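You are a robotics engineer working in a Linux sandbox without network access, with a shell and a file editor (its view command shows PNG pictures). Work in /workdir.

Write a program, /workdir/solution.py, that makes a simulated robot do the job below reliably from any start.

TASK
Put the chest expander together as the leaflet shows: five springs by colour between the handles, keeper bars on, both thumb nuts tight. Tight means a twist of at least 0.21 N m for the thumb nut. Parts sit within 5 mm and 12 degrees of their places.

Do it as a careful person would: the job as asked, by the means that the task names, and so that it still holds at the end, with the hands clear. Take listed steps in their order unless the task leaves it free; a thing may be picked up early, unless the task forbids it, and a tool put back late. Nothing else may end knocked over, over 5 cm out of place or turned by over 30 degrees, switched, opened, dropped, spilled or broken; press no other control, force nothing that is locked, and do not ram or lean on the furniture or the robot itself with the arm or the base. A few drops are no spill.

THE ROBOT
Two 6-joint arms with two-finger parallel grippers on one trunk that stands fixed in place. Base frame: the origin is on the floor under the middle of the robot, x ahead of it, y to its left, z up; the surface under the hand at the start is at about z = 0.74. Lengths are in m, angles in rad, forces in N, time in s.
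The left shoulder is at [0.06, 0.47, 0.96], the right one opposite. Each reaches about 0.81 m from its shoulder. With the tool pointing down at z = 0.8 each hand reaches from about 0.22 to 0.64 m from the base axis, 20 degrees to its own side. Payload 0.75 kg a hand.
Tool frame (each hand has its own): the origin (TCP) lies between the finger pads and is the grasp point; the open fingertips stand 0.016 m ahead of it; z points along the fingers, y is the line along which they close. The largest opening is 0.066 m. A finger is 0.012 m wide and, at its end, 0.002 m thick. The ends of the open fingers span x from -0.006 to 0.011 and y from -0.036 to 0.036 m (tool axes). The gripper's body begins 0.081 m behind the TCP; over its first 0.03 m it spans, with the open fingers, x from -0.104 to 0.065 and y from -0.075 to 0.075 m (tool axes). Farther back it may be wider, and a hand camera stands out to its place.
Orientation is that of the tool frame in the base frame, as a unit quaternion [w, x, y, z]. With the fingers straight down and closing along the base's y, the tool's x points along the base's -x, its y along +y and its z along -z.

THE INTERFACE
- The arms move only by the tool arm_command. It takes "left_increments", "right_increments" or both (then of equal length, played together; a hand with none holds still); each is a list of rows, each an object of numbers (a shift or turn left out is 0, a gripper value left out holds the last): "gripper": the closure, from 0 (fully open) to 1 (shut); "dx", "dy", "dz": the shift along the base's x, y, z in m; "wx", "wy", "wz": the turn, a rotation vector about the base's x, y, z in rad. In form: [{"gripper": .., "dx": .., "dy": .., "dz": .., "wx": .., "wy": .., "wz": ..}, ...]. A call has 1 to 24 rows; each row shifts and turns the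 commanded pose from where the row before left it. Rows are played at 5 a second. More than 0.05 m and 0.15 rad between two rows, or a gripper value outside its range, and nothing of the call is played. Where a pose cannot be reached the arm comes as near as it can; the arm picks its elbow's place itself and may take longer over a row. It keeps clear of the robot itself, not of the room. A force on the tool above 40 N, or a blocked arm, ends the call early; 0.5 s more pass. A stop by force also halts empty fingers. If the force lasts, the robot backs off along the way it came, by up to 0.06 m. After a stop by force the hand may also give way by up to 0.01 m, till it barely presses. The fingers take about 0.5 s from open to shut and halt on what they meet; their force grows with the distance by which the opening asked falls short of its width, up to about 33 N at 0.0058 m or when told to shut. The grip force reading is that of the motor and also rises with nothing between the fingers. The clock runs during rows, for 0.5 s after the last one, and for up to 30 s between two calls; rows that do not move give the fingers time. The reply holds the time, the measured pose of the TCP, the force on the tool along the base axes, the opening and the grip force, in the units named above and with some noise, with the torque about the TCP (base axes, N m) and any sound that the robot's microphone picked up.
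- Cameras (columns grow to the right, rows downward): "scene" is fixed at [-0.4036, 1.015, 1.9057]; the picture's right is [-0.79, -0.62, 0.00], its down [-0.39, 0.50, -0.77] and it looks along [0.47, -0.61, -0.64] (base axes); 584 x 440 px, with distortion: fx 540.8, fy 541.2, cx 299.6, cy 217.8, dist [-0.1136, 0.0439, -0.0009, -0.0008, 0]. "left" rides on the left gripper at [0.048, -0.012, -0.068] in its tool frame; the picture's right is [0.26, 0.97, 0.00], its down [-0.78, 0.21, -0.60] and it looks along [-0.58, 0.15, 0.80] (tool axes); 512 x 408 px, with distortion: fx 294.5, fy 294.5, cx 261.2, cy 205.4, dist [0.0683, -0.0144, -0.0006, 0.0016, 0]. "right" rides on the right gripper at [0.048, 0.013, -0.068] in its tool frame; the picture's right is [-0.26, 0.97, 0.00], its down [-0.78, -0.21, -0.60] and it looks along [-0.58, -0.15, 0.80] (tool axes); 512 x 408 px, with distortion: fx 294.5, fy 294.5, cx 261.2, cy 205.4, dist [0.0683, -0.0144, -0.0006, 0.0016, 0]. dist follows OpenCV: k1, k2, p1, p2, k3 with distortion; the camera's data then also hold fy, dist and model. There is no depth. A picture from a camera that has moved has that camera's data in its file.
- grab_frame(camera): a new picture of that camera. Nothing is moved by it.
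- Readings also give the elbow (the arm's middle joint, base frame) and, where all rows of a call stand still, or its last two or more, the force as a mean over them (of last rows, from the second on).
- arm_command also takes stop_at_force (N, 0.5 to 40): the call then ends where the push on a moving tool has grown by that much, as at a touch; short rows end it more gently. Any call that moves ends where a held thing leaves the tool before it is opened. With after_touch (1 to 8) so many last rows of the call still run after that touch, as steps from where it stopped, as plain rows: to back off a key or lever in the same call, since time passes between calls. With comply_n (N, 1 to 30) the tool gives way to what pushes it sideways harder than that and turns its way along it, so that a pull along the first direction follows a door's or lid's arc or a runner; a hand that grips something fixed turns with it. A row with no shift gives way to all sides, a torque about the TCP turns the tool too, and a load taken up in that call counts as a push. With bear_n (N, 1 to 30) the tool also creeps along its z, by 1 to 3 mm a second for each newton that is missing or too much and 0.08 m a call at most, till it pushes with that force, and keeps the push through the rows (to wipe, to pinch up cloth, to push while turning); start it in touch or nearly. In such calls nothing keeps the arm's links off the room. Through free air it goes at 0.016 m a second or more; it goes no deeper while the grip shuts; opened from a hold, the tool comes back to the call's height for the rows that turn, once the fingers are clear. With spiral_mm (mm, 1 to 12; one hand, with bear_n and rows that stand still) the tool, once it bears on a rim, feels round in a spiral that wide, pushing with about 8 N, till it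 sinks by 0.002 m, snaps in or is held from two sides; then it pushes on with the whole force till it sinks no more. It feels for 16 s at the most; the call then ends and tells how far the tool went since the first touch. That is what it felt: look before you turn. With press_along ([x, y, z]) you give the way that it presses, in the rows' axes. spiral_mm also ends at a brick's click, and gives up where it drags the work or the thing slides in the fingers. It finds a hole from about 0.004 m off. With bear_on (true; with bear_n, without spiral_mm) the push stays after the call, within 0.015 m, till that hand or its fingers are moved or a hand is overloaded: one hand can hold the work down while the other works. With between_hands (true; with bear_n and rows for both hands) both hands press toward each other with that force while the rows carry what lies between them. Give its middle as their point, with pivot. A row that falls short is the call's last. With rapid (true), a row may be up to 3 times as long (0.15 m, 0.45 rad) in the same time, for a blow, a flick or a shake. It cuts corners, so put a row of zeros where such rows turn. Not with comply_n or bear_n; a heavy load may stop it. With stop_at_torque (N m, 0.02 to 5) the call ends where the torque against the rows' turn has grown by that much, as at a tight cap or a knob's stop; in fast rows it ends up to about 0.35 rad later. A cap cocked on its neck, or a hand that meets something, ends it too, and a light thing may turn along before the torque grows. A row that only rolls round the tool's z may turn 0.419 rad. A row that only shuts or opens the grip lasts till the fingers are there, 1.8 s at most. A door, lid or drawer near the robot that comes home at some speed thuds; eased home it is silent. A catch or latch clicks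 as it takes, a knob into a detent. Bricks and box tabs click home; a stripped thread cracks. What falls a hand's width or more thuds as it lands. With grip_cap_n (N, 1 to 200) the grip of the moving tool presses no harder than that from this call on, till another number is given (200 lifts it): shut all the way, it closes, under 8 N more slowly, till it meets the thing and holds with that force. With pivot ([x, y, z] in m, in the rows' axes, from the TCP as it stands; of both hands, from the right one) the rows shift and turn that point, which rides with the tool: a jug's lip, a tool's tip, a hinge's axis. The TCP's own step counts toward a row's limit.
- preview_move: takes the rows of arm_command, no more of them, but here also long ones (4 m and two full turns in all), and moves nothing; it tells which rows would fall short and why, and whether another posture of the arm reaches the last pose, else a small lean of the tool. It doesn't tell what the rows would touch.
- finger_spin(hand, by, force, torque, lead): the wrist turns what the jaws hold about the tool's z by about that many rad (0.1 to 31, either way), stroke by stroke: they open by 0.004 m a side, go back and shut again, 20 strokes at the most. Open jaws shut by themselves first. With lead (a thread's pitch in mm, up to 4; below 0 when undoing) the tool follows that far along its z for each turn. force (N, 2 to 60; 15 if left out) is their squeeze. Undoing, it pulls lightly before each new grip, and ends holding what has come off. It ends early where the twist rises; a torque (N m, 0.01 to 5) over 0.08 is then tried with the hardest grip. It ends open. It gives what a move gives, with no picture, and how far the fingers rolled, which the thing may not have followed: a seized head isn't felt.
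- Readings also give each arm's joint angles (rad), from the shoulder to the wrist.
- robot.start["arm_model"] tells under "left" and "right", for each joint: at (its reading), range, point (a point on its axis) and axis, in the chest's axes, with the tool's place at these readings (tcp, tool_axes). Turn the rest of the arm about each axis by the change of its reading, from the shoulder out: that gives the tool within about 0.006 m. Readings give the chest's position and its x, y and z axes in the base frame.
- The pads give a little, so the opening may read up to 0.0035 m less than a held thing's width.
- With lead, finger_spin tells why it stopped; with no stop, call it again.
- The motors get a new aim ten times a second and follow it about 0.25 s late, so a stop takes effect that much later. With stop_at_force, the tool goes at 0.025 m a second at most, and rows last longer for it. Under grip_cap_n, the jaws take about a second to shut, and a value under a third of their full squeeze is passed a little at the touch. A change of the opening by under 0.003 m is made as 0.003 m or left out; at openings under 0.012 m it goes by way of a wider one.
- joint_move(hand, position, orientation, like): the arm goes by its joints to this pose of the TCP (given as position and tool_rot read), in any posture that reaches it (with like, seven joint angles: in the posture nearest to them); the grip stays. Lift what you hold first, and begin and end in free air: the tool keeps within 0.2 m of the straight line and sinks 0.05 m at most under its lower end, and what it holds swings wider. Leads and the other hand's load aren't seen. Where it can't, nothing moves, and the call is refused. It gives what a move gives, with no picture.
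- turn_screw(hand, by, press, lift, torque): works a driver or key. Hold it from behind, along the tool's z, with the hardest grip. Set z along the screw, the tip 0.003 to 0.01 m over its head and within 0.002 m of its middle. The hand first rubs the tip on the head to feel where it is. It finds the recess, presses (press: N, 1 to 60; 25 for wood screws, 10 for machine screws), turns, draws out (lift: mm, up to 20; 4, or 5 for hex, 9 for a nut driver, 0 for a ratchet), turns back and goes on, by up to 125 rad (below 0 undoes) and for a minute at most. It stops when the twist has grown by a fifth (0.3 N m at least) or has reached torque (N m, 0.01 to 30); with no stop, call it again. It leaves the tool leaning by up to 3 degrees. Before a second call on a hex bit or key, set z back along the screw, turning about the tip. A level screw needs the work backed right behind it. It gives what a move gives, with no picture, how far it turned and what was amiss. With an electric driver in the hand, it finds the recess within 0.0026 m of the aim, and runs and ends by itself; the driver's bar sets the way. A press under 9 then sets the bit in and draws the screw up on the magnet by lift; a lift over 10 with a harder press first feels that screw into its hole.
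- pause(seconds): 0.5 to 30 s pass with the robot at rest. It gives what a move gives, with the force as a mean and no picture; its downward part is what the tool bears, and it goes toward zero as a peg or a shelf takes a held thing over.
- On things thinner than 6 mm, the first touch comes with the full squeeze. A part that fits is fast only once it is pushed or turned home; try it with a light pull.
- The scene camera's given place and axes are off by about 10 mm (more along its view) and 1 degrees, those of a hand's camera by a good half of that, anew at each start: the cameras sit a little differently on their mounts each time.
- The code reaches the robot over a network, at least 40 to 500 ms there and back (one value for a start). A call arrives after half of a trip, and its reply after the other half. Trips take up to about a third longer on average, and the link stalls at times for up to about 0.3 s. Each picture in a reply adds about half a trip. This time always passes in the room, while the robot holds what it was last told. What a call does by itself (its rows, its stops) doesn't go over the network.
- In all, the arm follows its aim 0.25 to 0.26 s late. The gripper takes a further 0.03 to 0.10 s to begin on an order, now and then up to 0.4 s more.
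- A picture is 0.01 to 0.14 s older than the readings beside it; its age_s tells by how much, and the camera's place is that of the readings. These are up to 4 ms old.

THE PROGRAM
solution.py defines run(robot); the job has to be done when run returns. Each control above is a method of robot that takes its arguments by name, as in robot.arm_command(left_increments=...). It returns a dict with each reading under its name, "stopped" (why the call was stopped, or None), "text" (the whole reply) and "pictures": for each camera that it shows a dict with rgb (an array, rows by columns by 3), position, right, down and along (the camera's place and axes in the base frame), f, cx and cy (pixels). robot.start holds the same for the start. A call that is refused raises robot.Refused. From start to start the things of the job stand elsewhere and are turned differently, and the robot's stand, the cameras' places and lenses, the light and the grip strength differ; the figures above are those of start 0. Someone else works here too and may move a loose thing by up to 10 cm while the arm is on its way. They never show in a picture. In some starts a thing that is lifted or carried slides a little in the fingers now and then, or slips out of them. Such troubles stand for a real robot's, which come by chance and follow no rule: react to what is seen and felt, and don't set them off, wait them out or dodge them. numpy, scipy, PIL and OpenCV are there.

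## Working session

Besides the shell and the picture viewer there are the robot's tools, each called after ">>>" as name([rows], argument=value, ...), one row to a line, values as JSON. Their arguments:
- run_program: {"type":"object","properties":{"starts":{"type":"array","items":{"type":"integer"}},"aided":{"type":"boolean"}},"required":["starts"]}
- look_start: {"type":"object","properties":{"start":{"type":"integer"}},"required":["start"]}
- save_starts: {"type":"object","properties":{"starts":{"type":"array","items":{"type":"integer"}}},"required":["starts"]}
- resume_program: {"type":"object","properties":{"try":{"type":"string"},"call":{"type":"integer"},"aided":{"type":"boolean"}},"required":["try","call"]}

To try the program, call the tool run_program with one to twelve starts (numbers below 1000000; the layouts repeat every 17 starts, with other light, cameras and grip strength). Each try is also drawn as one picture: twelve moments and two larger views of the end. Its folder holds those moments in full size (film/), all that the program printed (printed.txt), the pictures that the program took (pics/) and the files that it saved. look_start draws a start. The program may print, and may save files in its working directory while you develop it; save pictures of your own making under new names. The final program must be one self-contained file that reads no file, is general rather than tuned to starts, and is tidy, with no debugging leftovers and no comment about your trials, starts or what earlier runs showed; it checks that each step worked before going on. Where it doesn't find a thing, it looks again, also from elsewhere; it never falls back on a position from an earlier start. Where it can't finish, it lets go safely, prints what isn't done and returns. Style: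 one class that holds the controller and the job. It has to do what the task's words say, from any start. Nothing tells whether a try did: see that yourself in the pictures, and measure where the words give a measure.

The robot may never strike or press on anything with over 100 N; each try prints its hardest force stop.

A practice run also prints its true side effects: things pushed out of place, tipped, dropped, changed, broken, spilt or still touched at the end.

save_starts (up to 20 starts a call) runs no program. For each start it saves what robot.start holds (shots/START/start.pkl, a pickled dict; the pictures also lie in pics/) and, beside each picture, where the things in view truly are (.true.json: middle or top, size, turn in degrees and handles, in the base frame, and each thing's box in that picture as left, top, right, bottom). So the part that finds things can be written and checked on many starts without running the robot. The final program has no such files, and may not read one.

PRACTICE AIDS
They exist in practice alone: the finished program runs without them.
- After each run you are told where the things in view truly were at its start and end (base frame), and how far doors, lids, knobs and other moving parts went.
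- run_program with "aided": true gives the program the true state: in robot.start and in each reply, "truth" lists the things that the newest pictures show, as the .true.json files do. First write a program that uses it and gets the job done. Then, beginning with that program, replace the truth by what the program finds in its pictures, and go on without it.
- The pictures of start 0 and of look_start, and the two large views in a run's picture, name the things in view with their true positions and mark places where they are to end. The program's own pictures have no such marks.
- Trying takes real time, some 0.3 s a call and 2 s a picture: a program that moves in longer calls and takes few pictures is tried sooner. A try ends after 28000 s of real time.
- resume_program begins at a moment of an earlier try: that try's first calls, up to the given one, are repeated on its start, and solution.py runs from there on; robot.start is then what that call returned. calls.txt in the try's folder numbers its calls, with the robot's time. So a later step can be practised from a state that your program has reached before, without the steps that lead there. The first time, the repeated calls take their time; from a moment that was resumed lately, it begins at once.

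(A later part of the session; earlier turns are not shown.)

```bash
cd /workdir; cat src/b_filter.py
```

```text
    def __init__(self, robot):
        self.robot, self.reply = robot, robot.start
        self.random = np.random.default_rng(0)
        self.doubt, self.site, self.undone = np.zeros((0, 0)), None, [("the whole expander", None, None)]
        self.leeway = 0.0025                                    # how far out of square the expander may be
        self.arms = self.left, self.right = self.new_arm("left", 1), self.new_arm("right", -1)
        handle, keeper, quarter = handle_shape(), keeper_shape(), np.pi / 2
        handle.holds = holds([((0, y, 3), yaw, 23.2, 0, False) for y in (14, -14) for yaw in (quarter, -quarter)]
                             + [((-85, 0, 9), yaw, 25.6, 0.15, True) for yaw in (quarter, -quarter)], (0, 0.15, -0.15))
        keeper.holds = holds([((0, 0, 3), yaw, 20, 0, False) for yaw in (quarter, -quarter)], 
                             (0, 0.15, -0.15, 0.28, -0.28, 0.36, -0.36))
        self.attitudes = [nut_shape(angle) for angle in (0, 0.7, quarter, np.pi)]
        for nut in self.attitudes:
            height = max(nut.middle - 6.5, 2.5)
            nut.holds = holds([((1.5 * np.cos(yaw), 1.5 * np.sin(yaw), height), yaw, 27.2, 0, False)
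                               for yaw in np.arange(0, 6, np.pi if nut.period else np.pi / 6)])
            nut.slanted, = holds([((-2, 0, max(nut.middle - 6, 1.8)), np.pi, 27.2, 0, False)], tilts=[-0.6])
        self.barred = handle_shape(barred=True)
        self.barred.holds = [hold for hold in handle.holds if hold.round]
        self.handles = [self.new_part("handle", handle, 0.004, 0.012) for _ in range(2)]
        self.springs = [self.new_part(colour + " spring", spring_shape(colour), 0.019, 0.0)
                        for colour in ("yellow", "blue", "red", "blue", "yellow")]
        for spring in self.springs:
            spring.model.holds = holds([((x, 0, -3.5), yaw, 12.9, 0, True) for x, yaw in ((90, 0), (-90, np.pi))])
        self.boards = [self.new_part(tint + " board", board_shape(tint, rails), 0.0, BOARD)
                       for tint, rails in (("pale", ()), ("dark", (-120, 120)))]
        self.keepers = [self.new_part("keeper bar", keeper, 0.007, 0.009) for _ in range(2)]
        self.nuts = [self.new_part("thumb nut", self.attitudes[0], 0.007, 0.013) for _ in range(2)]
        self.parts = self.boards + self.handles + [self.springs[k] for k in (2, 1, 3, 0, 4)] + self.keepers + self.nuts

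    # ------------------------------------------------------------------------------ the filter

    def new_state(self, sigmas):
        first = len(self.doubt)
        self.doubt = np.pad(self.doubt, (0, len(sigmas)))
        self.doubt[first:, first:] = spread(*sigmas)
        return slice(first, first + len(sigmas))

    def new_arm(self, name, side):
        start = self.robot.start
        model, picture = start["arm_model"][name], start["pictures"][name]
        chest = frame(start["chest position"], np.transpose(start["chest axes"]))
        axes = np.array(model["axis"])[JOINTS] @ chest[:3, :3].T
        arm = SimpleNamespace(
            name=name, side=side, zero=np.array(model["at"])[JOINTS], limits=np.array(model["range"])[JOINTS],
            points=carry(chest, np.array(model["point"])[JOINTS]), axes=axes / np.linalg.norm(axes, axis=1)[:, None],
            home=chest @ step(twist(frame(model["tcp"], np.transpose(model["tool_axes"])))),
            joints=np.array(start[name + "_joint angles"])[JOINTS], width=start[name + "_grip_width"],
            offsets=np.zeros(6), play=np.zeros(6), shift=np.zeros(3), band=self.BAND, bias=self.SAG,
            gains=None, part=None, shut=False, adrift=True, down=False, tight=False, drag=None, skew=0.0,
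            at_offsets=self.new_state([0.04] * 6), at_play=self.new_state(self.PLAY),
            at_shift=self.new_state([0.004] * 3), at_mount=self.new_state([0.005] * 3 + [0.008] * 3))
        arm.aim = arm.joints + self.SAG
        camera = frame(picture["position"], np.transpose([picture[axis] for axis in ("right", "down", "along")]))
        arm.mount = inverse(chain(arm, arm.joints)[0]) @ step(twist(camera))
        arm.lens = np.array([[picture["f"], 0, picture["cx"]], [0, picture["f"], picture["cy"]], [0, 0, 1]])
        true_lens = arm.lens + np.diag([0, picture["fy"] - picture["f"], 0])
        arm.grid = cv2.initUndistortRectifyMap(true_lens, np.array(picture["dist"], float), None, arm.lens,
                                               picture["rgb"].shape[1::-1], cv2.CV_32FC1)
        return arm

    def new_part(self, name, model, height, rim):
        """height: its usual place over the table; rim: that of its outline over its own origin."""
        return SimpleNamespace(at=self.new_state([0.0] * 6), name=name, kind=name.split()[-1], model=model,
                               height=height, rim=rim, home=None, pose=None, holder=None, missing=False)

    def tool(self, arm):
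        """Where the tool truly is."""
        return frame(arm.shift) @ chain(arm, arm.joints + arm.offsets + arm.play)[0]

    def tool_rates(self, arm):
        rates = np.zeros((6, len(self.doubt)))
        twists = adjoint(frame(arm.shift)) @ chain(arm, arm.joints + arm.offsets + arm.play)[1]
        rates[:, arm.at_offsets], rates[:, arm.at_play], rates[:3, arm.at_shift] = twists, twists, np.eye(3)
        return rates

    def camera(self, arm):
        return self.tool(arm) @ arm.mount

    def place(self, part):
        """Where a part is in the room; part.pose is in the tool's frame while a hand holds it."""
        return self.tool(part.holder) @ part.pose if part.holder else part.pose

    def place_rates(self, part):
        rates = self.tool_rates(part.holder) if part.holder else np.zeros((6, len(self.doubt)))
        if part.at:
            rates[:, part.at] = adjoint(self.place(part))
        return rates

    def in_camera(self, arm, part):
        """The part's pose in an arm's camera, and how that changes with the state."""
        camera, place, rates = self.camera(arm), self.place(part), self.tool_rates(arm)
        rates[:, arm.at_mount] = adjoint(camera)
        return inverse(camera) @ place, adjoint(inverse(place)) @ (self.place_rates(part) - rates)

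    def correct(self, change):
        for arm in self.arms:
            arm.offsets, arm.play = arm.offsets + change[arm.at_offsets], arm.play + change[arm.at_play]
            arm.shift, arm.mount = arm.shift + change[arm.at_shift], arm.mount @ step(change[arm.at_mount])
        for part in self.parts:
            if part.pose is not None:
                part.pose = part.pose @ step(change[part.at])

    def fuse(self, expect, measured, info, pull=0.0):
        """Updates the filter with a measured pose; expect() gives the filter's own idea of it, with rates."""
        total = np.zeros(len(self.doubt))
        for _ in range(3):
            expected, rates = expect()
            gain = self.doubt @ rates.T @ np.linalg.inv(np.eye(6) + info @ rates @ self.doubt @ rates.T)
            change = gain @ (info @ (twist(inverse(expected) @ measured) + rates @ total) + pull)
            self.correct(change - total)
            total = change
        self.doubt = self.doubt - gain @ info @ rates @ self.doubt
        self.doubt = (self.doubt + self.doubt.T) / 2

    def absorb(self, reply):
        """Takes in the readings of a reply. A joint that has moved has a new slack."""
        self.reply = reply
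        for arm in self.arms:
            joints = np.array(reply[arm.name + "_joint angles"])[JOINTS]
            travel = np.abs(joints - arm.joints)
            arm.joints, arm.width = joints, reply[arm.name + "_grip_width"]
            kept = np.exp(-travel / 0.03)
            arm.play = arm.play * kept
            self.doubt[arm.at_play] *= kept[:, None]
            self.doubt[:, arm.at_play] *= kept
            self.doubt[arm.at_play, arm.at_play] += np.diag((1 - kept ** 2) * self.PLAY ** 2)
            self.doubt[arm.at_offsets, arm.at_offsets] += np.eye(6) * 0.001 ** 2 * max(*travel[:5], 0.1 * travel[5])
        return reply

    @staticmethod
    def shaken(part, shift, rise):
        """The doubt of a part whose rim may have gone so far sideways and so far up or down."""
        radius = (part.model.high - part.model.low).max() / 2
        roll = min(shift * 50, 0.4) if part.kind == "spring" else rise / radius
        return spread(shift, shift, rise, roll, rise / radius, min(shift / radius, 0.4))

    @staticmethod
    def slid(part, amount):
        """The doubt of a held part that may have slid along the pads or turned between them."""
        lever = adjoint(inverse(part.pose) @ frame(TIP))
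        most = [1, 0.0005, 1, 1 if part.holder.hold.round else 0.008, 1, 0.015]
        return lever @ spread(*np.minimum(amount * np.array([0.001, 0.0004, 0.001, 0.03, 0.03, 0.012]), most)) @ lever.T

    def shake(self, parts, shift, rise=0.0):
        for part in parts:
            self.doubt[part.at, part.at] += self.shaken(part, shift, rise)

    def forget(self, part, pose, doubt=0.0):
        """Gives a part a new pose that owes nothing to what was known of it."""
        self.doubt[part.at], self.doubt[:, part.at] = 0, 0
        self.doubt[part.at, part.at], part.pose, part.holder = doubt, pose, None

    def hand_over(self, part, holder):
        """From now on the part moves with the holder's tool, or with nothing."""
        place, rates = self.place(part), self.place_rates(part)
        part.holder, part.pose = holder, inverse(self.tool(holder)) @ place if holder else place
        change = np.eye(len(self.doubt))
        change[part.at] = adjoint(inverse(place)) @ (rates - (self.tool_rates(holder) if holder else 0))
        self.doubt = change @ self.doubt @ change.T

    # ---------------------------------------------------------------------------------- seeing

    def develop(self, arm, picture):
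        """Undistorts a picture, finds the fingers in it and masks them."""
        image = cv2.remap(picture["rgb"].astype(np.float32), *arm.grid, cv2.INTER_CUBIC, None, cv2.BORDER_REPLICATE)
        arm.gains = white_balance(image) if arm.gains is None else arm.gains
        (xs, ys), (rows, columns) = arm.grid, image.shape[:2]
        valid = (xs > 3) & (xs < columns - 4) & (ys > 2) & (ys < rows - 3)
        valid[[0, -1]], valid[:, [0, -1]] = False, False
        view = prepare(image * arm.gains, valid, arm.gains)
        view.arm, view.lens, view.fits, view.things = arm, arm.lens, {}, []
        if arm.width > 0.06 and np.trace(self.doubt[arm.at_mount, arm.at_mount][:3, :3]) > 0.0005 ** 2:
            fingers = SimpleNamespace(name="fingers", model=finger_shape(arm.width), pose=np.eye(4), holder=arm, at=None)
            view.things = [(fingers.model, inverse(arm.mount))]
            fit = self.fit(view, fingers, 0.0)
            if fit and fit.support > 0.7:
                self.fuse(lambda: self.in_camera(arm, fingers), fit.pose, fit.info, fit.pull)
        xs, ys = np.meshgrid(np.arange(1.5, columns, 4), np.arange(1.5, rows, 4))
        rays = np.c_[xs.ravel(), ys.ravel(), np.ones(xs.size)] @ np.linalg.inv(arm.lens).T
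        hand = hand_shape(arm.width)
        hand.planes.pop()
        covered = hidden(hand, arm.mount[:3, 3], carry(arm.mount, rays), 8e-4).reshape(xs.shape)
        view.valid = valid & (cv2.resize(covered.astype(np.float32), (columns, rows)) < 0.3)
        view.blurred = {}
        return view

    def stage(self, view):
        """Lists everything that may hide a part, posed in the camera's frame."""
        other = self.other(view.arm)
        things = [(part.model, self.place(part)) for part in self.parts if part.pose is not None]
        back = inverse(self.camera(view.arm))
        view.things = [(model, back @ pose) for model, pose in things + [(hand_shape(other.width), self.tool(other))]]

    def other(self, arm):
        return self.right if arm is self.left else self.left

    @staticmethod
    def in_sight(view, points, things):
        """Which points of the camera's frame are in the picture and not behind one of the things."""
        clear = (points[:, 2] > 0.02) & view.valid[pixels(view, points)]
        for model, pose in things:
            middle, radius = carry(pose, (model.low + model.high) / 2), np.linalg.norm(model.high - model.low) / 2
            nearest = points * np.clip(points @ middle / np.square(points).sum(1), 0, 1)[:, None]
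            near = np.flatnonzero(clear & (np.linalg.norm(nearest - middle, axis=1) < radius + 0.005))
            if len(near):
                back = inverse(pose)
                clear[near] = ~hidden(model, back[:3, 3], carry(back, points[near]))
        return clear

    def fit(self, view, part, extra, narrow=None):
        """Looks for a part about where it is expected, with some extra doubt. None if too little of it is in sight."""
        model = part.model
        expected, rates = self.in_camera(view.arm, part)
        doubt = rates @ self.doubt @ rates.T + extra
        if narrow is not None:
            doubt = np.linalg.solve(np.eye(6) + doubt @ narrow, doubt)
        others = [(m, p) for m, p in view.things if m is not model or np.abs(p - expected).max() > 1e-6]

        def visible(pose):
            chosen = outline(model, inverse(pose)[:3, 3])
            clear = self.in_sight(view, carry(pose, np.vstack([model.points[chosen], model.spots + (0, 0, 5e-4)])),
                                  others + [(model, pose)])
            chosen, spots = chosen[clear[:len(chosen)]], np.flatnonzero(clear[len(chosen):])
            return (chosen, spots) if image_edges(view, model, pose, chosen)[3].sum() > 50 else None

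        samples = visible(expected)
        pose = samples and search(view, model, expected, doubt, *samples, self.random)
        for _ in range(2):
            samples = samples and visible(pose)
            if not samples:
                return None
            fit = refine(view, model, pose, expected, doubt, samples[0])
            pose = fit.pose
        spots = samples[1]
        cues = view.cues[(SENSES + model.tints[spots], *pixels(view, carry(pose, model.spots[spots])))]
        fit.tint = (cues.sum() + 1) / (len(cues) + 1)
        fit.share = len(samples[0]) / len(outline(model, inverse(pose)[:3, 3]))
        return fit

    def unrest(self, part):
        """Four doubts for a part: it has stayed put, or has moved a little, somewhat or much."""
        if part.holder:
            return [self.slid(part, amount) for amount in (0, 0.5, 1.5, 5)]
        return [self.shaken(part, shift, 0 if part.kind in ("handle", "board") else rise)
                for shift, rise in ((0, 0), (0.0015, 0.0003), (0.004, 0.003), (0.015, 0.004))]

    def track(self, view, part, wanted):
        """Follows a known part into a picture. A wanted one is sought further off, too."""
        levels, best = self.unrest(part), None
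        self.stage(view)
        for level in range(4 if wanted else 2):
            fit = self.fit(view, part, levels[level])
            if fit and fit.share > 0.6 and fit.support < 0.45:
                part.missing = True
            if fit and (fit.tint > 0.35 or not level) and not self.taken(view, part, fit) and (
                    not best or fit.support > best.support + 0.05):
                best = fit
            if best and best.support > (0.85 if wanted and not level else 0.78):
                break
            if level and not part.holder and (not fit or fit.share < 0.2):
                break
        if not best or best.support < (0.63 if wanted else 0.72):
            return
        expected, rates = self.in_camera(view.arm, part)
        lead = best.info @ twist(inverse(expected) @ best.pose) + best.pull

        def weigh(level):
            """The evidence for a level of unrest, and by how many deviations the fit would then move the state."""
            doubt = rates @ self.doubt @ rates.T + levels[level]
            blend = np.eye(6) + best.info @ doubt
            pull = np.linalg.solve(blend, lead)
            return lead @ doubt @ pull / 2 - np.linalg.slogdet(blend)[1] / 2 - 3 * level, level, np.sqrt(pull @ doubt @ pull)

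        _, best.level, best.surprise = max(map(weigh, range(len(levels))))
        if best.surprise < 6 and (best.level < 2 or wanted and best.support > 0.72):
            self.doubt[part.at, part.at] += levels[best.level]
            self.accept(view, part, best)
        else:
            self.report("rejected", part, wanted, best.level, round(best.surprise, 1), round(best.support, 2), round(best.share, 2))

    def accept(self, view, part, fit):
        self.fuse(lambda: self.in_camera(view.arm, part), fit.pose, fit.info, fit.pull)
        view.fits[id(part)], part.missing = fit, False

    def detect(self, view, part):
        """Seeks a part of unknown place all over the table in a picture."""
        corner, pitch = np.array([0.15, view.arm.side * 0.28 - 0.5]), 0.0015
        height = TABLE + part.height
        above = prepare(*from_above(view, self.camera(view.arm), height + part.rim, corner, (440, 668), pitch), view.arm.gains)
        pattern = self.attitudes[0] if part in self.nuts else part.model
        scores, headings = match(blurred_cues(above, 2.5)[:, ::2, ::2], pattern, 2 * pitch)
        rows, columns = np.nonzero((scores == cv2.dilate(scores, np.ones((9, 9)))) & above.valid[::2, ::2] & (scores > 0.7))
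        guesses = []
        for row, column in sorted(zip(rows, columns), key=lambda cell: -scores[cell])[:6]:
            pose = flat(*corner + 2 * pitch * np.array([column, row]), height, headings[row, column])
            guesses += [(*guess, scores[row, column]) for guess in self.ways_up(part, pose)]
        doubt = spread(0.2, 0.2, 0.01 if part in self.nuts else 0.005, 0.4 if part in self.springs else 0.025, 0.025, 1.0)
        if part in self.boards:
            doubt = spread(0.2, 0.2, 0.0003, 0.001, 0.001, 1.0)
        self.identify(view, part, guesses, doubt)

    def ways_up(self, part, pose):
        """The models and poses that a part at this place may have: once the work has begun, a nut may have tumbled."""
        if part not in self.nuts or self.site is None:
            return [(part.model, pose)]
        return [(model, pose @ flat(0, 0, 0, yaw)) for model in self.attitudes
                for yaw in np.arange(0, max(model.period, 0.1), np.pi / 4)]

    def identify(self, view, part, guesses, doubt):
        """Gives a part the best of some guesses (model, pose, head start), or no place if none fits the picture."""
        found, model = [], part.model
        for part.model, pose, lead in guesses:
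            self.forget(part, pose, doubt)
            self.stage(view)
            sight = carry(inverse(pose), self.camera(view.arm)[:3, 3])
            narrow = spread(0, 0, 0, 0, 0, 1 / 0.06)
            narrow[:3, :3] = (np.eye(3) - np.outer(sight, sight) / (sight @ sight)) / 0.004 ** 2
            fit = self.fit(view, part, 0.0, narrow)
            self.note(view, part, fit, lead)
            if fit and fit.support > 0.68 and fit.tint > 0.45 and fit.share > 0.5 and not self.taken(view, part, fit):
                found.append((fit.support + lead + 0.03 * (part.model is model), part.model, pose, fit))
        _, part.model, pose, fit = max(found, key=lambda option: option[0], default=(0, model, None, None))
        self.forget(part, pose, doubt)
        if fit:
            self.accept(view, part, fit)

    def taken(self, view, part, fit):
        """Whether another part of the same kind already lies where this one seems to be."""
        spot = carry(self.camera(view.arm), fit.pose[:3, 3])
        return not part.holder and any(
            np.linalg.norm(other.pose[:3, 3] - spot) < 0.012 for other in self.parts
            if other is not part and other.pose is not None and not other.holder and other.kind == part.kind)

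    def study(self, view, wanted=()):
        """Follows the known parts that a picture shows well, then seeks the wanted ones of unknown place."""
        eye = self.camera(view.arm)[:3, 3]
        unknown = [part for part in wanted if part.pose is None]
        for part in self.parts:
            if part.pose is not None:
                distance = np.linalg.norm(self.place(part)[:3, 3] - eye)
                if part in wanted or (eye[2] > TABLE + 0.25 if part in self.boards else distance < 0.33):
                    self.track(view, part, part in wanted)
        for part in unknown:
            self.detect(view, part)
        return all(id(part) in view.fits for part in wanted[:1])

    def note(self, *args):
        pass
```

```bash
cd /workdir; cat src/c_motion.py src/d_survey.py src/e_handle.py
```

```text
    # ---------------------------------------------------------------------------------- moving

    def call(self, control, **arguments):
        reply = self.absorb(getattr(self.robot, control)(**arguments))
        for arm in self.arms:
            if reply["stopped"] and arm.name + "_increments" in arguments:
                arm.aim, arm.adrift = arm.joints + self.SAG, True
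        return reply

    def reach(self, arm, goal, elbow=0.5):
        """The joint readings that put the tool truly at the goal, or None if the arm cannot take that pose well."""
        bearing = -np.arctan2(*(goal[:3, 3] - arm.points[1])[1::-1])
        seed = np.array([arm.side * bearing, 0, 1.2, 0, 1.4, arm.side * (bearing + yaw_of(goal) + np.pi)])
        joints = solve(arm, frame(-arm.shift) @ goal, seed + arm.offsets)
        if joints is None:
            return None
        joints = joints - arm.offsets
        joints[5] = wrap(joints[5])
        inside = (joints > arm.limits[:, 0] + 0.06).all() and (joints < arm.limits[:, 1] - 0.06).all()
        return joints if inside and joints[2] > elbow and abs(joints[3]) < 1.5 and joints[4] > 0.25 else None

    def move(self, arm, goal, pace=1.0, touch=False):
        target = self.reach(arm, goal, elbow=0.3)
        if target is None:
            raise RuntimeError(f"the {arm.name} hand cannot reach {goal[:3, 3].round(2)}")
        self.drive(arm, target - arm.play * np.exp(-np.abs(target - arm.joints) / 0.03), pace, touch)

    def drive(self, arm, target, pace=1.0, touch=False):
        """Takes the tool along a straight line to these joint readings, aiming past each joint's friction."""
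        start = arm.joints
        begin, end = chain(arm, start)[0], chain(arm, target)[0]
        span = max(np.linalg.norm(end[:3, 3] - begin[:3, 3]) / 0.04, np.abs(target - start).max() / 0.11)
        count = int(np.ceil(1.5 * span / pace + 1e-6))
        rows, before, aim = [], start, chain(arm, arm.aim)[0]
        for share in 0.5 - 0.5 * np.cos(np.pi * np.arange(1, count + 1) / count):
            joints = start + share * (target - start)
            on_line = frame((begin + share * (end - begin))[:3, 3], chain(arm, joints)[0][:3, :3])
            straight = solve(arm, on_line, joints)
            joints = straight if straight is not None and straight[2] > 0.3 else joints
            sense = np.sign(joints - before) * (np.abs(joints - start) > 0.001)
            before, arm.aim = joints, joints + arm.bias + arm.band * sense
            rows += self.rows(aim, chain(arm, arm.aim)[0])
            aim = chain(arm, arm.aim)[0]
        for first in range(0, len(rows), 24):
            stopped = self.call("arm_command", **{arm.name + "_increments": rows[first:first + 24]})["stopped"]
            if stopped:
                raise RuntimeError(stopped)
        if not touch:
            error, far = target - arm.joints, np.abs(target - start).max() > 0.1
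            arm.bias = arm.bias + error * (0.9 if far else 0.3)
            arm.band = np.clip(arm.band + error * sense * (0.03 if far else 0.15), 0.5 * self.BAND, 1.6 * self.BAND)

    @staticmethod
    def rows(begin, end):
        change = np.r_[end[:3, 3] - begin[:3, 3], twist(end @ inverse(begin))[3:]]
        count = int(max(np.linalg.norm(change[:3]) / 0.049, np.linalg.norm(change[3:]) / 0.148)) + 1
        return [dict(zip(("dx", "dy", "dz", "wx", "wy", "wz"), map(float, change / count))) for _ in range(count)]

    def miss(self, arm, goal, points=((0, 0, 0.012),)):
        """How far these points of the tool are from where the goal would put them."""
        return carry(self.tool(arm), points) - carry(goal, points)

    def nudge(self, arm, goal, points=((0, 0, 0.012),), touch=False, pace=1.0):
        """A small correction. A heavy joint takes part only if it gains more than its sticking costs."""
        tool, twists = self.tool(arm), self.tool_rates(arm)[:, arm.at_offsets]
        weights = np.array([1, 1, 0.5]) / np.sqrt(len(points))
        rates = np.vstack([(twists[:3] + np.cross(twists[3:].T, point).T) * weights[:, None]
                           for point in carry(tool, points)] + [0.04 * twists[3:]])
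        gap = np.r_[(-self.miss(arm, goal, points) * weights).ravel(), 0.04 * twist(goal @ inverse(tool))[3:]]
        options = []
        for heavy in itertools.product((0, 1), repeat=3):
            used = np.array(heavy + (1, 1, 1))
            change = np.linalg.lstsq(rates * used, gap, rcond=None)[0]
            cost = np.square(gap - rates @ change).sum() + np.square(rates * used * 0.0025).sum()
            options.append((cost, heavy, change))
        self.drive(arm, arm.joints + min(options)[2], pace, touch)

    def settle(self, arm, goal, within, points=((0, 0, 0.012),), height=0.0015, tries=10):
        """Corrects the pose until the points are close enough to their places, or the tool proves to be held up."""
        bias, held_up = arm.bias, 0
        for _ in range(tries):
            miss = self.miss(arm, goal, points)
            if np.linalg.norm(miss[:, :2], axis=1).max() < within and abs(miss[:, 2].mean()) < height:
                return True
            held_up = held_up + 1 if miss[:, 2].mean() > height else 0
            if held_up > 3:
                break
            self.nudge(arm, goal, points)
        arm.bias = bias
        return False

    def roll(self, arm, angle, rate=0.4, still=0, **options):
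        """Turns the wrist alone, clockwise as seen from above. Tells why it was stopped, if it was."""
        count = min(int(abs(angle) / rate) + 1, 24)
        row = dict(zip(("wx", "wy", "wz"), map(float, -arm.side * chain(arm, arm.aim)[1][3:, 5] * angle / count)))
        arm.aim = arm.aim - (0, 0, 0, 0, 0, arm.side * angle)
        rows = [row] * count + [{"dx": 0.0}] * still
        return self.call("arm_command", **{arm.name + "_increments": rows}, **options)["stopped"]

    @staticmethod
    def wound(arm):
        """How far the wrist stands anticlockwise of the middle of its range."""
        return arm.side * arm.joints[5]

    def relax(self, arm):
        """Takes back any push, so that the tool stays where it is when the fingers open."""
        self.drive(arm, arm.joints, touch=True)

    def grip(self, arm, width, **options):
        closure, arm.shut = float(np.clip(1 - width / self.OPEN, 0, 1)), width == 0
        self.call("arm_command", **{arm.name + "_increments": [{"gripper": closure}]}, **options)

    def look(self, arm, *wanted):
        """Takes a picture at rest and learns from it. Tells whether the first wanted part was made out."""
        self.call("pause", seconds=0.5)
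        view = self.develop(arm, self.robot.grab_frame(camera=arm.name)["pictures"][arm.name])
        self.view = view
        return self.study(view, wanted)

    def viewpoint(self, arm, spot, distance, yaw=np.pi, tilts=(0, 0.25, 0.5)):
        """A tool pose within reach from which the camera has the spot above the middle of its picture."""
        for tilt, swing in itertools.product(tilts, (0, 0.4, -0.4, 0.8, -0.8)):
            pose = downward((0, 0, 0), yaw + swing, tilt)
            pose = frame(spot - carry(pose @ arm.mount, distance * np.array([0, -0.28, 0.96]))) @ pose
            if self.reach(arm, pose) is not None:
                return pose
        return None

    def travel(self, arm, goal, pace=1.0):
        """Goes to a pose at a height that clears everything on the table."""
        here = self.tool(arm)
        if np.linalg.norm((goal - here)[:2, 3]) > 0.03 or np.linalg.norm(twist(inverse(here) @ goal)[3:]) > 0.3:
            self.make_room(arm, goal)
            self.rise(arm)
            if goal[2, 3] < self.CLEAR - 0.01:
                self.move(arm, raised(goal, self.CLEAR - goal[2, 3]), pace)
        self.move(arm, goal, pace)

    def make_room(self, arm, goal):
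        """Sends the other hand to its side if it is in the way."""
        other = self.other(arm)
        gaps = np.linspace(self.tool(arm)[:2, 3], goal[:2, 3], 9) - self.tool(other)[:2, 3]
        if np.linalg.norm(gaps, axis=1).min() < 0.235 or (arm.side * gaps[:, 1]).min() < 0.12:
            self.rest(other)

    def release(self, arm):
        """Opens the fingers round a nut on its stud or a handle on the table."""
        self.relax(arm)
        for handle in self.handles:
            if handle.holder is arm:
                self.hand_over(handle, None)
                self.shake([handle], 0.003)
                self.rests(handle, TABLE)
        self.grip(arm, 0.048, grip_cap_n=200)

    def rise(self, arm):
        if arm.shut and not arm.part:
            self.release(arm)
        here = self.tool(arm)
        if here[2, 3] < self.CLEAR - 0.01:
            self.move(arm, raised(here, self.CLEAR - here[2, 3]), pace=0.5)

    def rest(self, arm):
        """Takes a hand to its side. If a stop has left the arm with an unknown aim, it is given a known one there."""
        self.rise(arm)
        self.move(arm, downward((0.36, arm.side * 0.45, 1.0), np.pi))
        if arm.adrift:
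            pose = chain(arm, arm.joints + self.SAG)[0]
            arm.aim, arm.bias, arm.adrift = arm.joints + self.SAG, self.SAG, False
            self.call("joint_move", hand=arm.name, position=pose[:3, 3].tolist(), like=self.reply[arm.name + "_joint angles"],
                      orientation=np.roll(Rotation.from_matrix(pose[:3, :3]).as_quat(), 1).tolist())

    # ---------------------------------------------------------------------------- the overview

    def survey(self):
        """Finds all parts, calibrates both arms on them and maps the bare table."""
        views = []

        def look_from(arm, pose, parts):
            if pose is not None:
                self.travel(arm, pose)
                self.look(arm, *parts)
                views.append((arm, arm.joints, SimpleNamespace(image=self.view.image, valid=self.view.valid, lens=arm.lens)))

        lots = self.handles + self.keepers + self.nuts, self.springs
        for arm, board, parts in zip(self.arms, self.boards, lots):
            for x, y, z in itertools.product((0.33, 0.42, 0.25), (0.35, 0.25, 0.45), (1.08, 1.0)):
                if board.pose is None:
                    look_from(arm, downward((x, arm.side * y, z), np.pi), [board])
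            if board.pose is None:
                raise RuntimeError(f"the {board.name} is not to be seen")
            for x, y, distance, swing in ((0, 0, 0.38, 0), (-0.04, 0.05, 0.3, 0.5), (0.02, 0, 0.3, -0.5),
                                          (-0.05, -0.17, 0.36, 0), (-0.1, -0.3, 0.42, -0.2)):
                spot = board.pose[:3, 3] + (x, arm.side * y, 0)
                look_from(arm, self.viewpoint(arm, spot, distance, np.pi + arm.side * swing), [board] + parts)
        for part in self.parts:
            if part.pose is None:
                self.find(part)
        self.map_table(views)

    def find(self, part, afresh=False):
        """Seeks a part, first about where it was last seen, then over both halves of the table."""
        spots = [] if part.pose is None else [np.r_[part.pose[:2, 3], TABLE]] * 2
        if afresh:
            self.forget(part, None)
        middle = (self.boards[0].pose[:3, 3] + self.boards[1].pose[:3, 3]) / 2
        side = -1 if part in self.springs else 1
        spots += [middle + (x, half * y, 0) for half in (side, -side) for y in (0.33, 0.13, 0.48) for x in (-0.07, 0.08)]
        for k, spot in enumerate(spots):
            arm = min(self.arms, key=lambda arm: self.distance(arm, spot[:2]))
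            pose = self.viewpoint(arm, spot, 0.3, np.pi + (0.35 if k % 2 else -0.35))
            if pose is None:
                continue
            self.travel(arm, pose)
            if part.pose is None or not self.look(arm, part):
                self.forget(part, None)
                self.look(arm, part)
            if part.pose is not None:
                return
        raise RuntimeError(f"a {part.name} is not to be seen")

    @staticmethod
    def footprint(parts, poses=None, margin=0.0):
        """The cells of the map that these parts cover."""
        cells = np.zeros(MAP_SIZE[::-1], np.uint8)
        for part, pose in zip(parts, poses or [part.pose for part in parts]):
            (x0, y0, _), (x1, y1, _) = part.model.low - margin, part.model.high + margin
            corners = carry(pose, [(x0, y0, 0), (x1, y0, 0), (x1, y1, 0), (x0, y1, 0)])[:, :2]
            cv2.fillConvexPoly(cells, np.rint((corners - MAP_CORNER) / MAP_PITCH).astype(np.int32), 1)
        return cells > 0

    def map_table(self, views):
        """Marks the cells that have the table's own colour, or that only a part or a board covers."""
        covered = self.footprint(self.parts, margin=0.012)
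        around = self.footprint(self.boards, margin=0.05) & ~covered
        votes = np.zeros(covered.shape)
        for arm, joints, view in views:
            camera = frame(arm.shift) @ chain(arm, joints + arm.offsets)[0] @ arm.mount
            view.image = cv2.GaussianBlur(view.image, (0, 0), 1.2)
            image, valid = from_above(view, camera, TABLE, MAP_CORNER, MAP_SIZE, MAP_PITCH)
            if (valid & around).sum() > 200:
                ratio = np.log(image.clip(5) / np.median(image[valid & around], axis=0))
                alike = (np.ptp(ratio, axis=2) < 0.17) & (np.abs(ratio.mean(2) + 0.05) < 0.45)
                votes += valid * np.where(alike, 1.5, -1)
        bare = cv2.morphologyEx((votes > 0).astype(np.uint8), cv2.MORPH_OPEN, np.ones((3, 3)))
        count, labels = cv2.connectedComponents(bare)
        bare = np.isin(labels, [k for k in range(1, count) if (labels[around] == k).sum() > 50])
        hull = np.zeros(bare.shape, np.uint8)
        cv2.fillConvexPoly(hull, cv2.convexHull(np.argwhere(bare | self.footprint(self.boards))[:, ::-1].astype(np.int32)), 1)
        self.table = cv2.morphologyEx((bare | covered).astype(np.uint8), cv2.MORPH_CLOSE, np.ones((5, 5))) & hull > 0

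    # ------------------------------------------------------------------- taking and laying down

    @staticmethod
    def level(pose):
        return flat(*pose[:3, 3], yaw_of(pose))

    def grasp_frame(self, part):
        """The part's pose as the holds are reckoned from it: a spring's roll and a doubtful slant do not count."""
        if part.holder and not part.model.period:
            axis = part.holder.hold.pose[:3, :3] @ part.pose[:3, 2]
            slant = np.cross((0, 0, 1), axis) * (axis[2] < 0.997)
            return frame(part.pose[:3, 3], part.holder.hold.pose[:3, :3].T @ turn(slant))
        if part in self.springs:
            along = part.pose[:3, 0]
            across = np.cross((0, 0, -1 if part.holder else 1), along)
            across /= np.linalg.norm(across)
            return frame(part.pose[:3, 3], np.c_[along, across, np.cross(along, across)])
        return self.level(part.pose) if not part.holder and part.pose[2, 2] > 0.998 else part.pose

    def carrying(self, arm, goal, rise=0.0):
        """The tool pose that has the held part so far above the goal."""
        return raised(goal, rise) @ inverse(self.grasp_frame(arm.part))

    @staticmethod
    def alike(part, pose):
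        """All poses in which the part would lie just as in this one."""
        return [pose @ flat(0, 0, 0, yaw) for yaw in np.arange(0, 6.2, part.model.period or np.pi / 6)]

    def crowded(self, part, tool, width):
        """Whether the opened fingers would meet another part."""
        points = np.array([(x * (1 + rise / 25), side * (width / 2 + thick * (0.002 + rise * 4.5e-4)), 0.016 - rise * 1e-3)
                           for x in (-0.004, 0.003, 0.01) for side in (1, -1) for thick in (0, 1) for rise in (0, 6, 12, 20, 30)])
        return any(inside(other.model, carry(inverse(other.pose) @ tool, points), 5e-4) for other in self.parts
                   if other is not part and other not in self.boards and other.pose is not None and not other.holder)

    def ways(self, arm, part, start, goal):
        """The cost of each hold for carrying a part from start to goal, and the goal's best form for it."""
        poses = np.array([hold.pose for hold in part.model.holds])
        goals = self.alike(part, goal)
        there = np.array([strain(arm, goal @ poses) for goal in goals])
        costs = np.array([hold.cost for hold in part.model.holds]) + strain(arm, start @ poses) + there.min(0)
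        return costs, [goals[k] for k in there.argmin(0)]

    def best_way(self, part, goal, arms, suits=lambda hold, end: True):
        """Arm, hold and goal for one carry, or None if no single arm can do it."""
        start, options = self.grasp_frame(part), []
        for arm in arms:
            costs, goals = self.ways(arm, part, start, goal)
            options += [(cost, arm, hold, end) for cost, hold, end in zip(costs, part.model.holds, goals)
                        if cost < np.inf and suits(hold, end)]
        for cost, arm, hold, end in sorted(options, key=lambda option: option[0]):
            if all(self.reach(arm, raised(pose @ hold.pose, rise), elbow=0.42) is not None
                   for pose in (start, end) for rise in (0, 0.08)) and not self.crowded(part, start @ hold.pose, hold.width + 0.008):
                return SimpleNamespace(cost=cost, arm=arm, hold=hold, goal=end)
        return None

    def free_poses(self, model, height, ignored, yaws, rank, margin, count=12):
        """For each heading, the best-ranked places where a model fits on the bare table."""
        others = [part for part in self.parts if part not in ignored and part.pose is not None and not part.holder]
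        free = (self.table & ~self.footprint(others, margin=margin)).astype(np.uint8)
        for yaw in yaws:
            (x0, y0, _), (x1, y1, _) = model.low, model.high
            corners = carry(flat(0, 0, 0, yaw), [(x0, y0, 0), (x1, y0, 0), (x1, y1, 0), (x0, y1, 0)])[:, :2] / MAP_PITCH
            half = int(np.abs(corners).max()) + 1
            kernel = cv2.fillConvexPoly(np.zeros((2 * half + 1,) * 2, np.uint8), np.rint(corners + half).astype(np.int32), 1)
            places = MAP_CORNER + MAP_PITCH * np.argwhere(cv2.erode(free, kernel, borderValue=0))[:, ::-1]
            for k in np.argsort(rank(places, yaw))[:count * 4:4]:
                yield flat(*places[k], height, yaw)

    def distance(self, arm, places):
        return np.linalg.norm(places - arm.points[1][:2], axis=-1)

    def stopover(self, part, goal, last):
        """A way to a free place from which the last arm can take the part on to its goal."""
        start = self.grasp_frame(part)
        first = min(self.arms, key=lambda arm: self.distance(arm, start[:2, 3]))
        padded = SimpleNamespace(low=part.model.low - 0.011, high=part.model.high + 0.011)
        options = []
        for pose in self.free_poses(padded, TABLE + (0.0075 if part in self.springs else 0), [part],
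                                    np.arange(0, part.model.period or 0.1, np.pi / 6),
                                    lambda places, yaw: np.maximum(np.maximum(self.distance(first, places), self.distance(last, places)), 0.55)
                                    + 0.05 * np.linalg.norm(places - start[:2, 3], axis=1), 0.015):
            options.append((self.ways(first, part, start, pose)[0].min() + self.ways(last, part, pose, goal)[0].min(), pose))
        for cost, pose in sorted(options, key=lambda option: option[0])[:8]:
            way = cost < np.inf and self.best_way(part, pose, [first])
            if way:
                return way
        raise RuntimeError(f"a {part.name} is out of reach")

    def grasp(self, part, way, margin=0.006):
        """Shuts the fingers on a part, after a look from above and another from close by."""
        arm, hold = way.arm, way.hold
        goal = self.grasp_frame(part) @ hold.pose
        for rise in (0.08, 0.022):
            self.travel(arm, raised(goal, rise))
            if not self.look(arm, part):
                part.missing = True
                raise RuntimeError("it is not where it was")
            before, goal = goal, self.grasp_frame(part) @ hold.pose
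            if np.abs(twist(inverse(before) @ goal) / ([0.012] * 3 + [0.12] * 3)).max() > 1:
                raise RuntimeError("it has been moved")
        self.grip(arm, hold.width + 2 * margin)
        self.settle(arm, raised(goal, 0.018), 0.0015, height=0.003)
        self.move(arm, raised(goal, 0.003))
        self.settle(arm, goal, 0.001, height=0.001, tries=5)
        self.shake([part], 0.0005)
        if np.linalg.norm(self.miss(arm, goal)) > 0.0035:
            raise RuntimeError("the fingers do not get to it")
        self.grip(arm, 0.0)
        self.report("gripped", part, mm(arm.width), six(inverse(goal) @ self.tool(arm)))
        if not -0.005 < arm.width - hold.width < 0.003:
            self.grip(arm, hold.width + 2 * margin)
            raise RuntimeError("the fingers missed it")
        # The shut fingers have centred the part and squared it to their faces.
        tips = self.tool(arm) @ frame(TIP)
        off = twist(inverse(tips) @ self.grasp_frame(part) @ hold.pose @ frame(TIP))
        off *= (0, 1, 0, 0, 0, part.model.period > 0)
        off[3] = 0 if hold.round else np.arcsin((inverse(tips) @ part.pose)[1, 2])
        self.forget(part, frame(TIP) @ step(-off) @ inverse(tips) @ part.pose)
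        part.holder, arm.part, arm.hold = arm, part, hold
        self.doubt[part.at, part.at] += self.slid(part, 1.0)

    def pick(self, part, way):
        if part.pose[2, 3] < TABLE + BOARD + 0.003:
            part.home = self.level(part.pose)
        self.grasp(part, way)
        self.move(way.arm, raised(self.tool(way.arm), 0.035), pace=0.4)

    def check_hold(self, arm, *others):
        """Checks by the opening and by a picture that the part is in the hand, and learns how it sits there."""
        part = arm.part
        if arm.width < arm.hold.width - 0.006:
            raise RuntimeError("it has slipped out")
        seen = self.look(arm, part, *others)
        self.report("held", part, mm(arm.width), six(part.pose @ arm.hold.pose))
        return seen

    def let_go(self, arm, margin=0.004):
        """Opens a little, rises clear, and only then opens wide."""
        part, arm.part = arm.part, None
        self.hand_over(part, None)
        self.shake([part], 0.0008, 0.002)
        self.grip(arm, arm.hold.width + 2 * margin)
        self.move(arm, raised(self.tool(arm), 0.03), pace=0.4)
        self.grip(arm, self.OPEN)
        self.move(arm, raised(self.tool(arm), 0.04))

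    def lay(self, arm, goal, within=0.002, watched=False):
        """Lays the held part down; goal() tells where. The other hand's camera may help."""
        part = arm.part
        if np.linalg.norm(self.miss(arm, self.carrying(arm, goal()))[0, :2]) > 0.02:
            self.travel(arm, self.carrying(arm, goal(), 0.04), pace=0.7)
            self.check_hold(arm)
            self.move(arm, self.carrying(arm, goal(), 0.007), pace=0.5)
        else:
            self.move(arm, raised(self.tool(arm), 0.004), pace=0.5)
            self.check_hold(arm)
        if watched:
            self.look(self.other(arm), *self.handles)
        corners = carry(part.pose, np.array([part.model.low, part.model.high]) * (1, 1, 0))
        self.settle(arm, self.carrying(arm, goal(), 0.0025), within, corners, 0.001)
        self.report("laid", part, six(inverse(goal()) @ self.place(part)), self.reply[arm.name + "_contact_force"])
        self.let_go(arm)
        self.rests(part, goal()[2, 3])
        part.missing = not self.look(arm, part)
        self.report("lies", part, six(inverse(goal()) @ self.place(part)))

    def rests(self, part, height, within=0.0002):
        """Tells the filter that a part has come to lie level at this height."""
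        self.shake([part], 0, 0.01)
        self.fuse(lambda: (part.pose, adjoint(inverse(part.pose)) @ self.place_rates(part)),
                  flat(*part.pose[:2, 3], height, yaw_of(part.pose)), spread(0, 0, 1, 0.1, 0.1, 0) / within ** 2)

    def off(self, part, goal):
        """How far the rim of a part is from where the goal would have it."""
        corners = np.array(list(itertools.product(*zip(part.model.low, part.model.high))))
        if not part.model.period:
            return np.linalg.norm(part.pose[:3, 3] - goal[:3, 3])
        return min(np.linalg.norm(carry(part.pose, corners) - carry(pose, corners), axis=1).max()
                   for pose in self.alike(part, goal))

    def bring(self, part, goal, arm, within=0.002, watched=False):
        """One carry toward a place on the table: to the place itself, or else to a stopover on the way there."""
        near = self.off(part, goal()) < 0.018
        way = self.best_way(part, goal(), [arm], lambda hold, end: not near or np.trace(inverse(end) @ part.pose) > 3)
        if way and way.cost < 1:
            turned = inverse(goal()) @ way.goal
            if watched:
                self.watch(self.other(arm))
            (self.grasp if near else self.pick)(part, way)
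            self.lay(arm, lambda: goal() @ turned, within, watched)
        else:
            way = self.stopover(part, goal(), arm)
            self.report("stopover", part, way.arm.name, six(way.goal), way.hold.tilt, way.hold.lean)
            self.pick(part, way)
            self.lay(way.arm, lambda: way.goal)

    def choose_site(self):
        """The middle of the expander, x toward the left handle: on bare table, each stud well within an arm's reach."""
        core = SimpleNamespace(low=WHOLE.low + (0, 0.006, 0), high=WHOLE.high - (0, 0.006, 0))
        ignored = self.handles + self.keepers + self.nuts + self.springs

        def rank(places, yaw):
            half = 0.12 * np.array([np.cos(yaw), np.sin(yaw)])
            far = np.maximum(self.distance(self.left, places + half), self.distance(self.right, places - half))
            return np.maximum(far, 0.53) + 0.03 * abs(yaw - np.pi / 2) + 0.05 * far

        options = [(rank(pose[:2, 3], yaw_of(pose)) - 2 * margin, pose) for margin in (0.012, 0.008, 0.004)
                   for pose in self.free_poses(core, TABLE, ignored, np.radians(np.arange(30, 151, 3)), rank, margin, 1)]
        if not options:
            raise RuntimeError("there is no room on the table")
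        return min(options, key=lambda option: option[0])[1]

    def parking(self, part, arm):
        """A free place beside the work, well within an arm's reach."""
        def rank(places, yaw):
            aside = np.linalg.norm(places - self.site[:2, 3], axis=1)
            return np.abs(self.distance(arm, places) - 0.42) + 0.1 * aside + 10 * np.maximum(0.3 - aside, 0)

        padded = SimpleNamespace(low=part.model.low - 0.02, high=part.model.high + 0.02)
        return next(self.free_poses(padded, TABLE, [part], [np.pi / 2], rank, 0.01))
```

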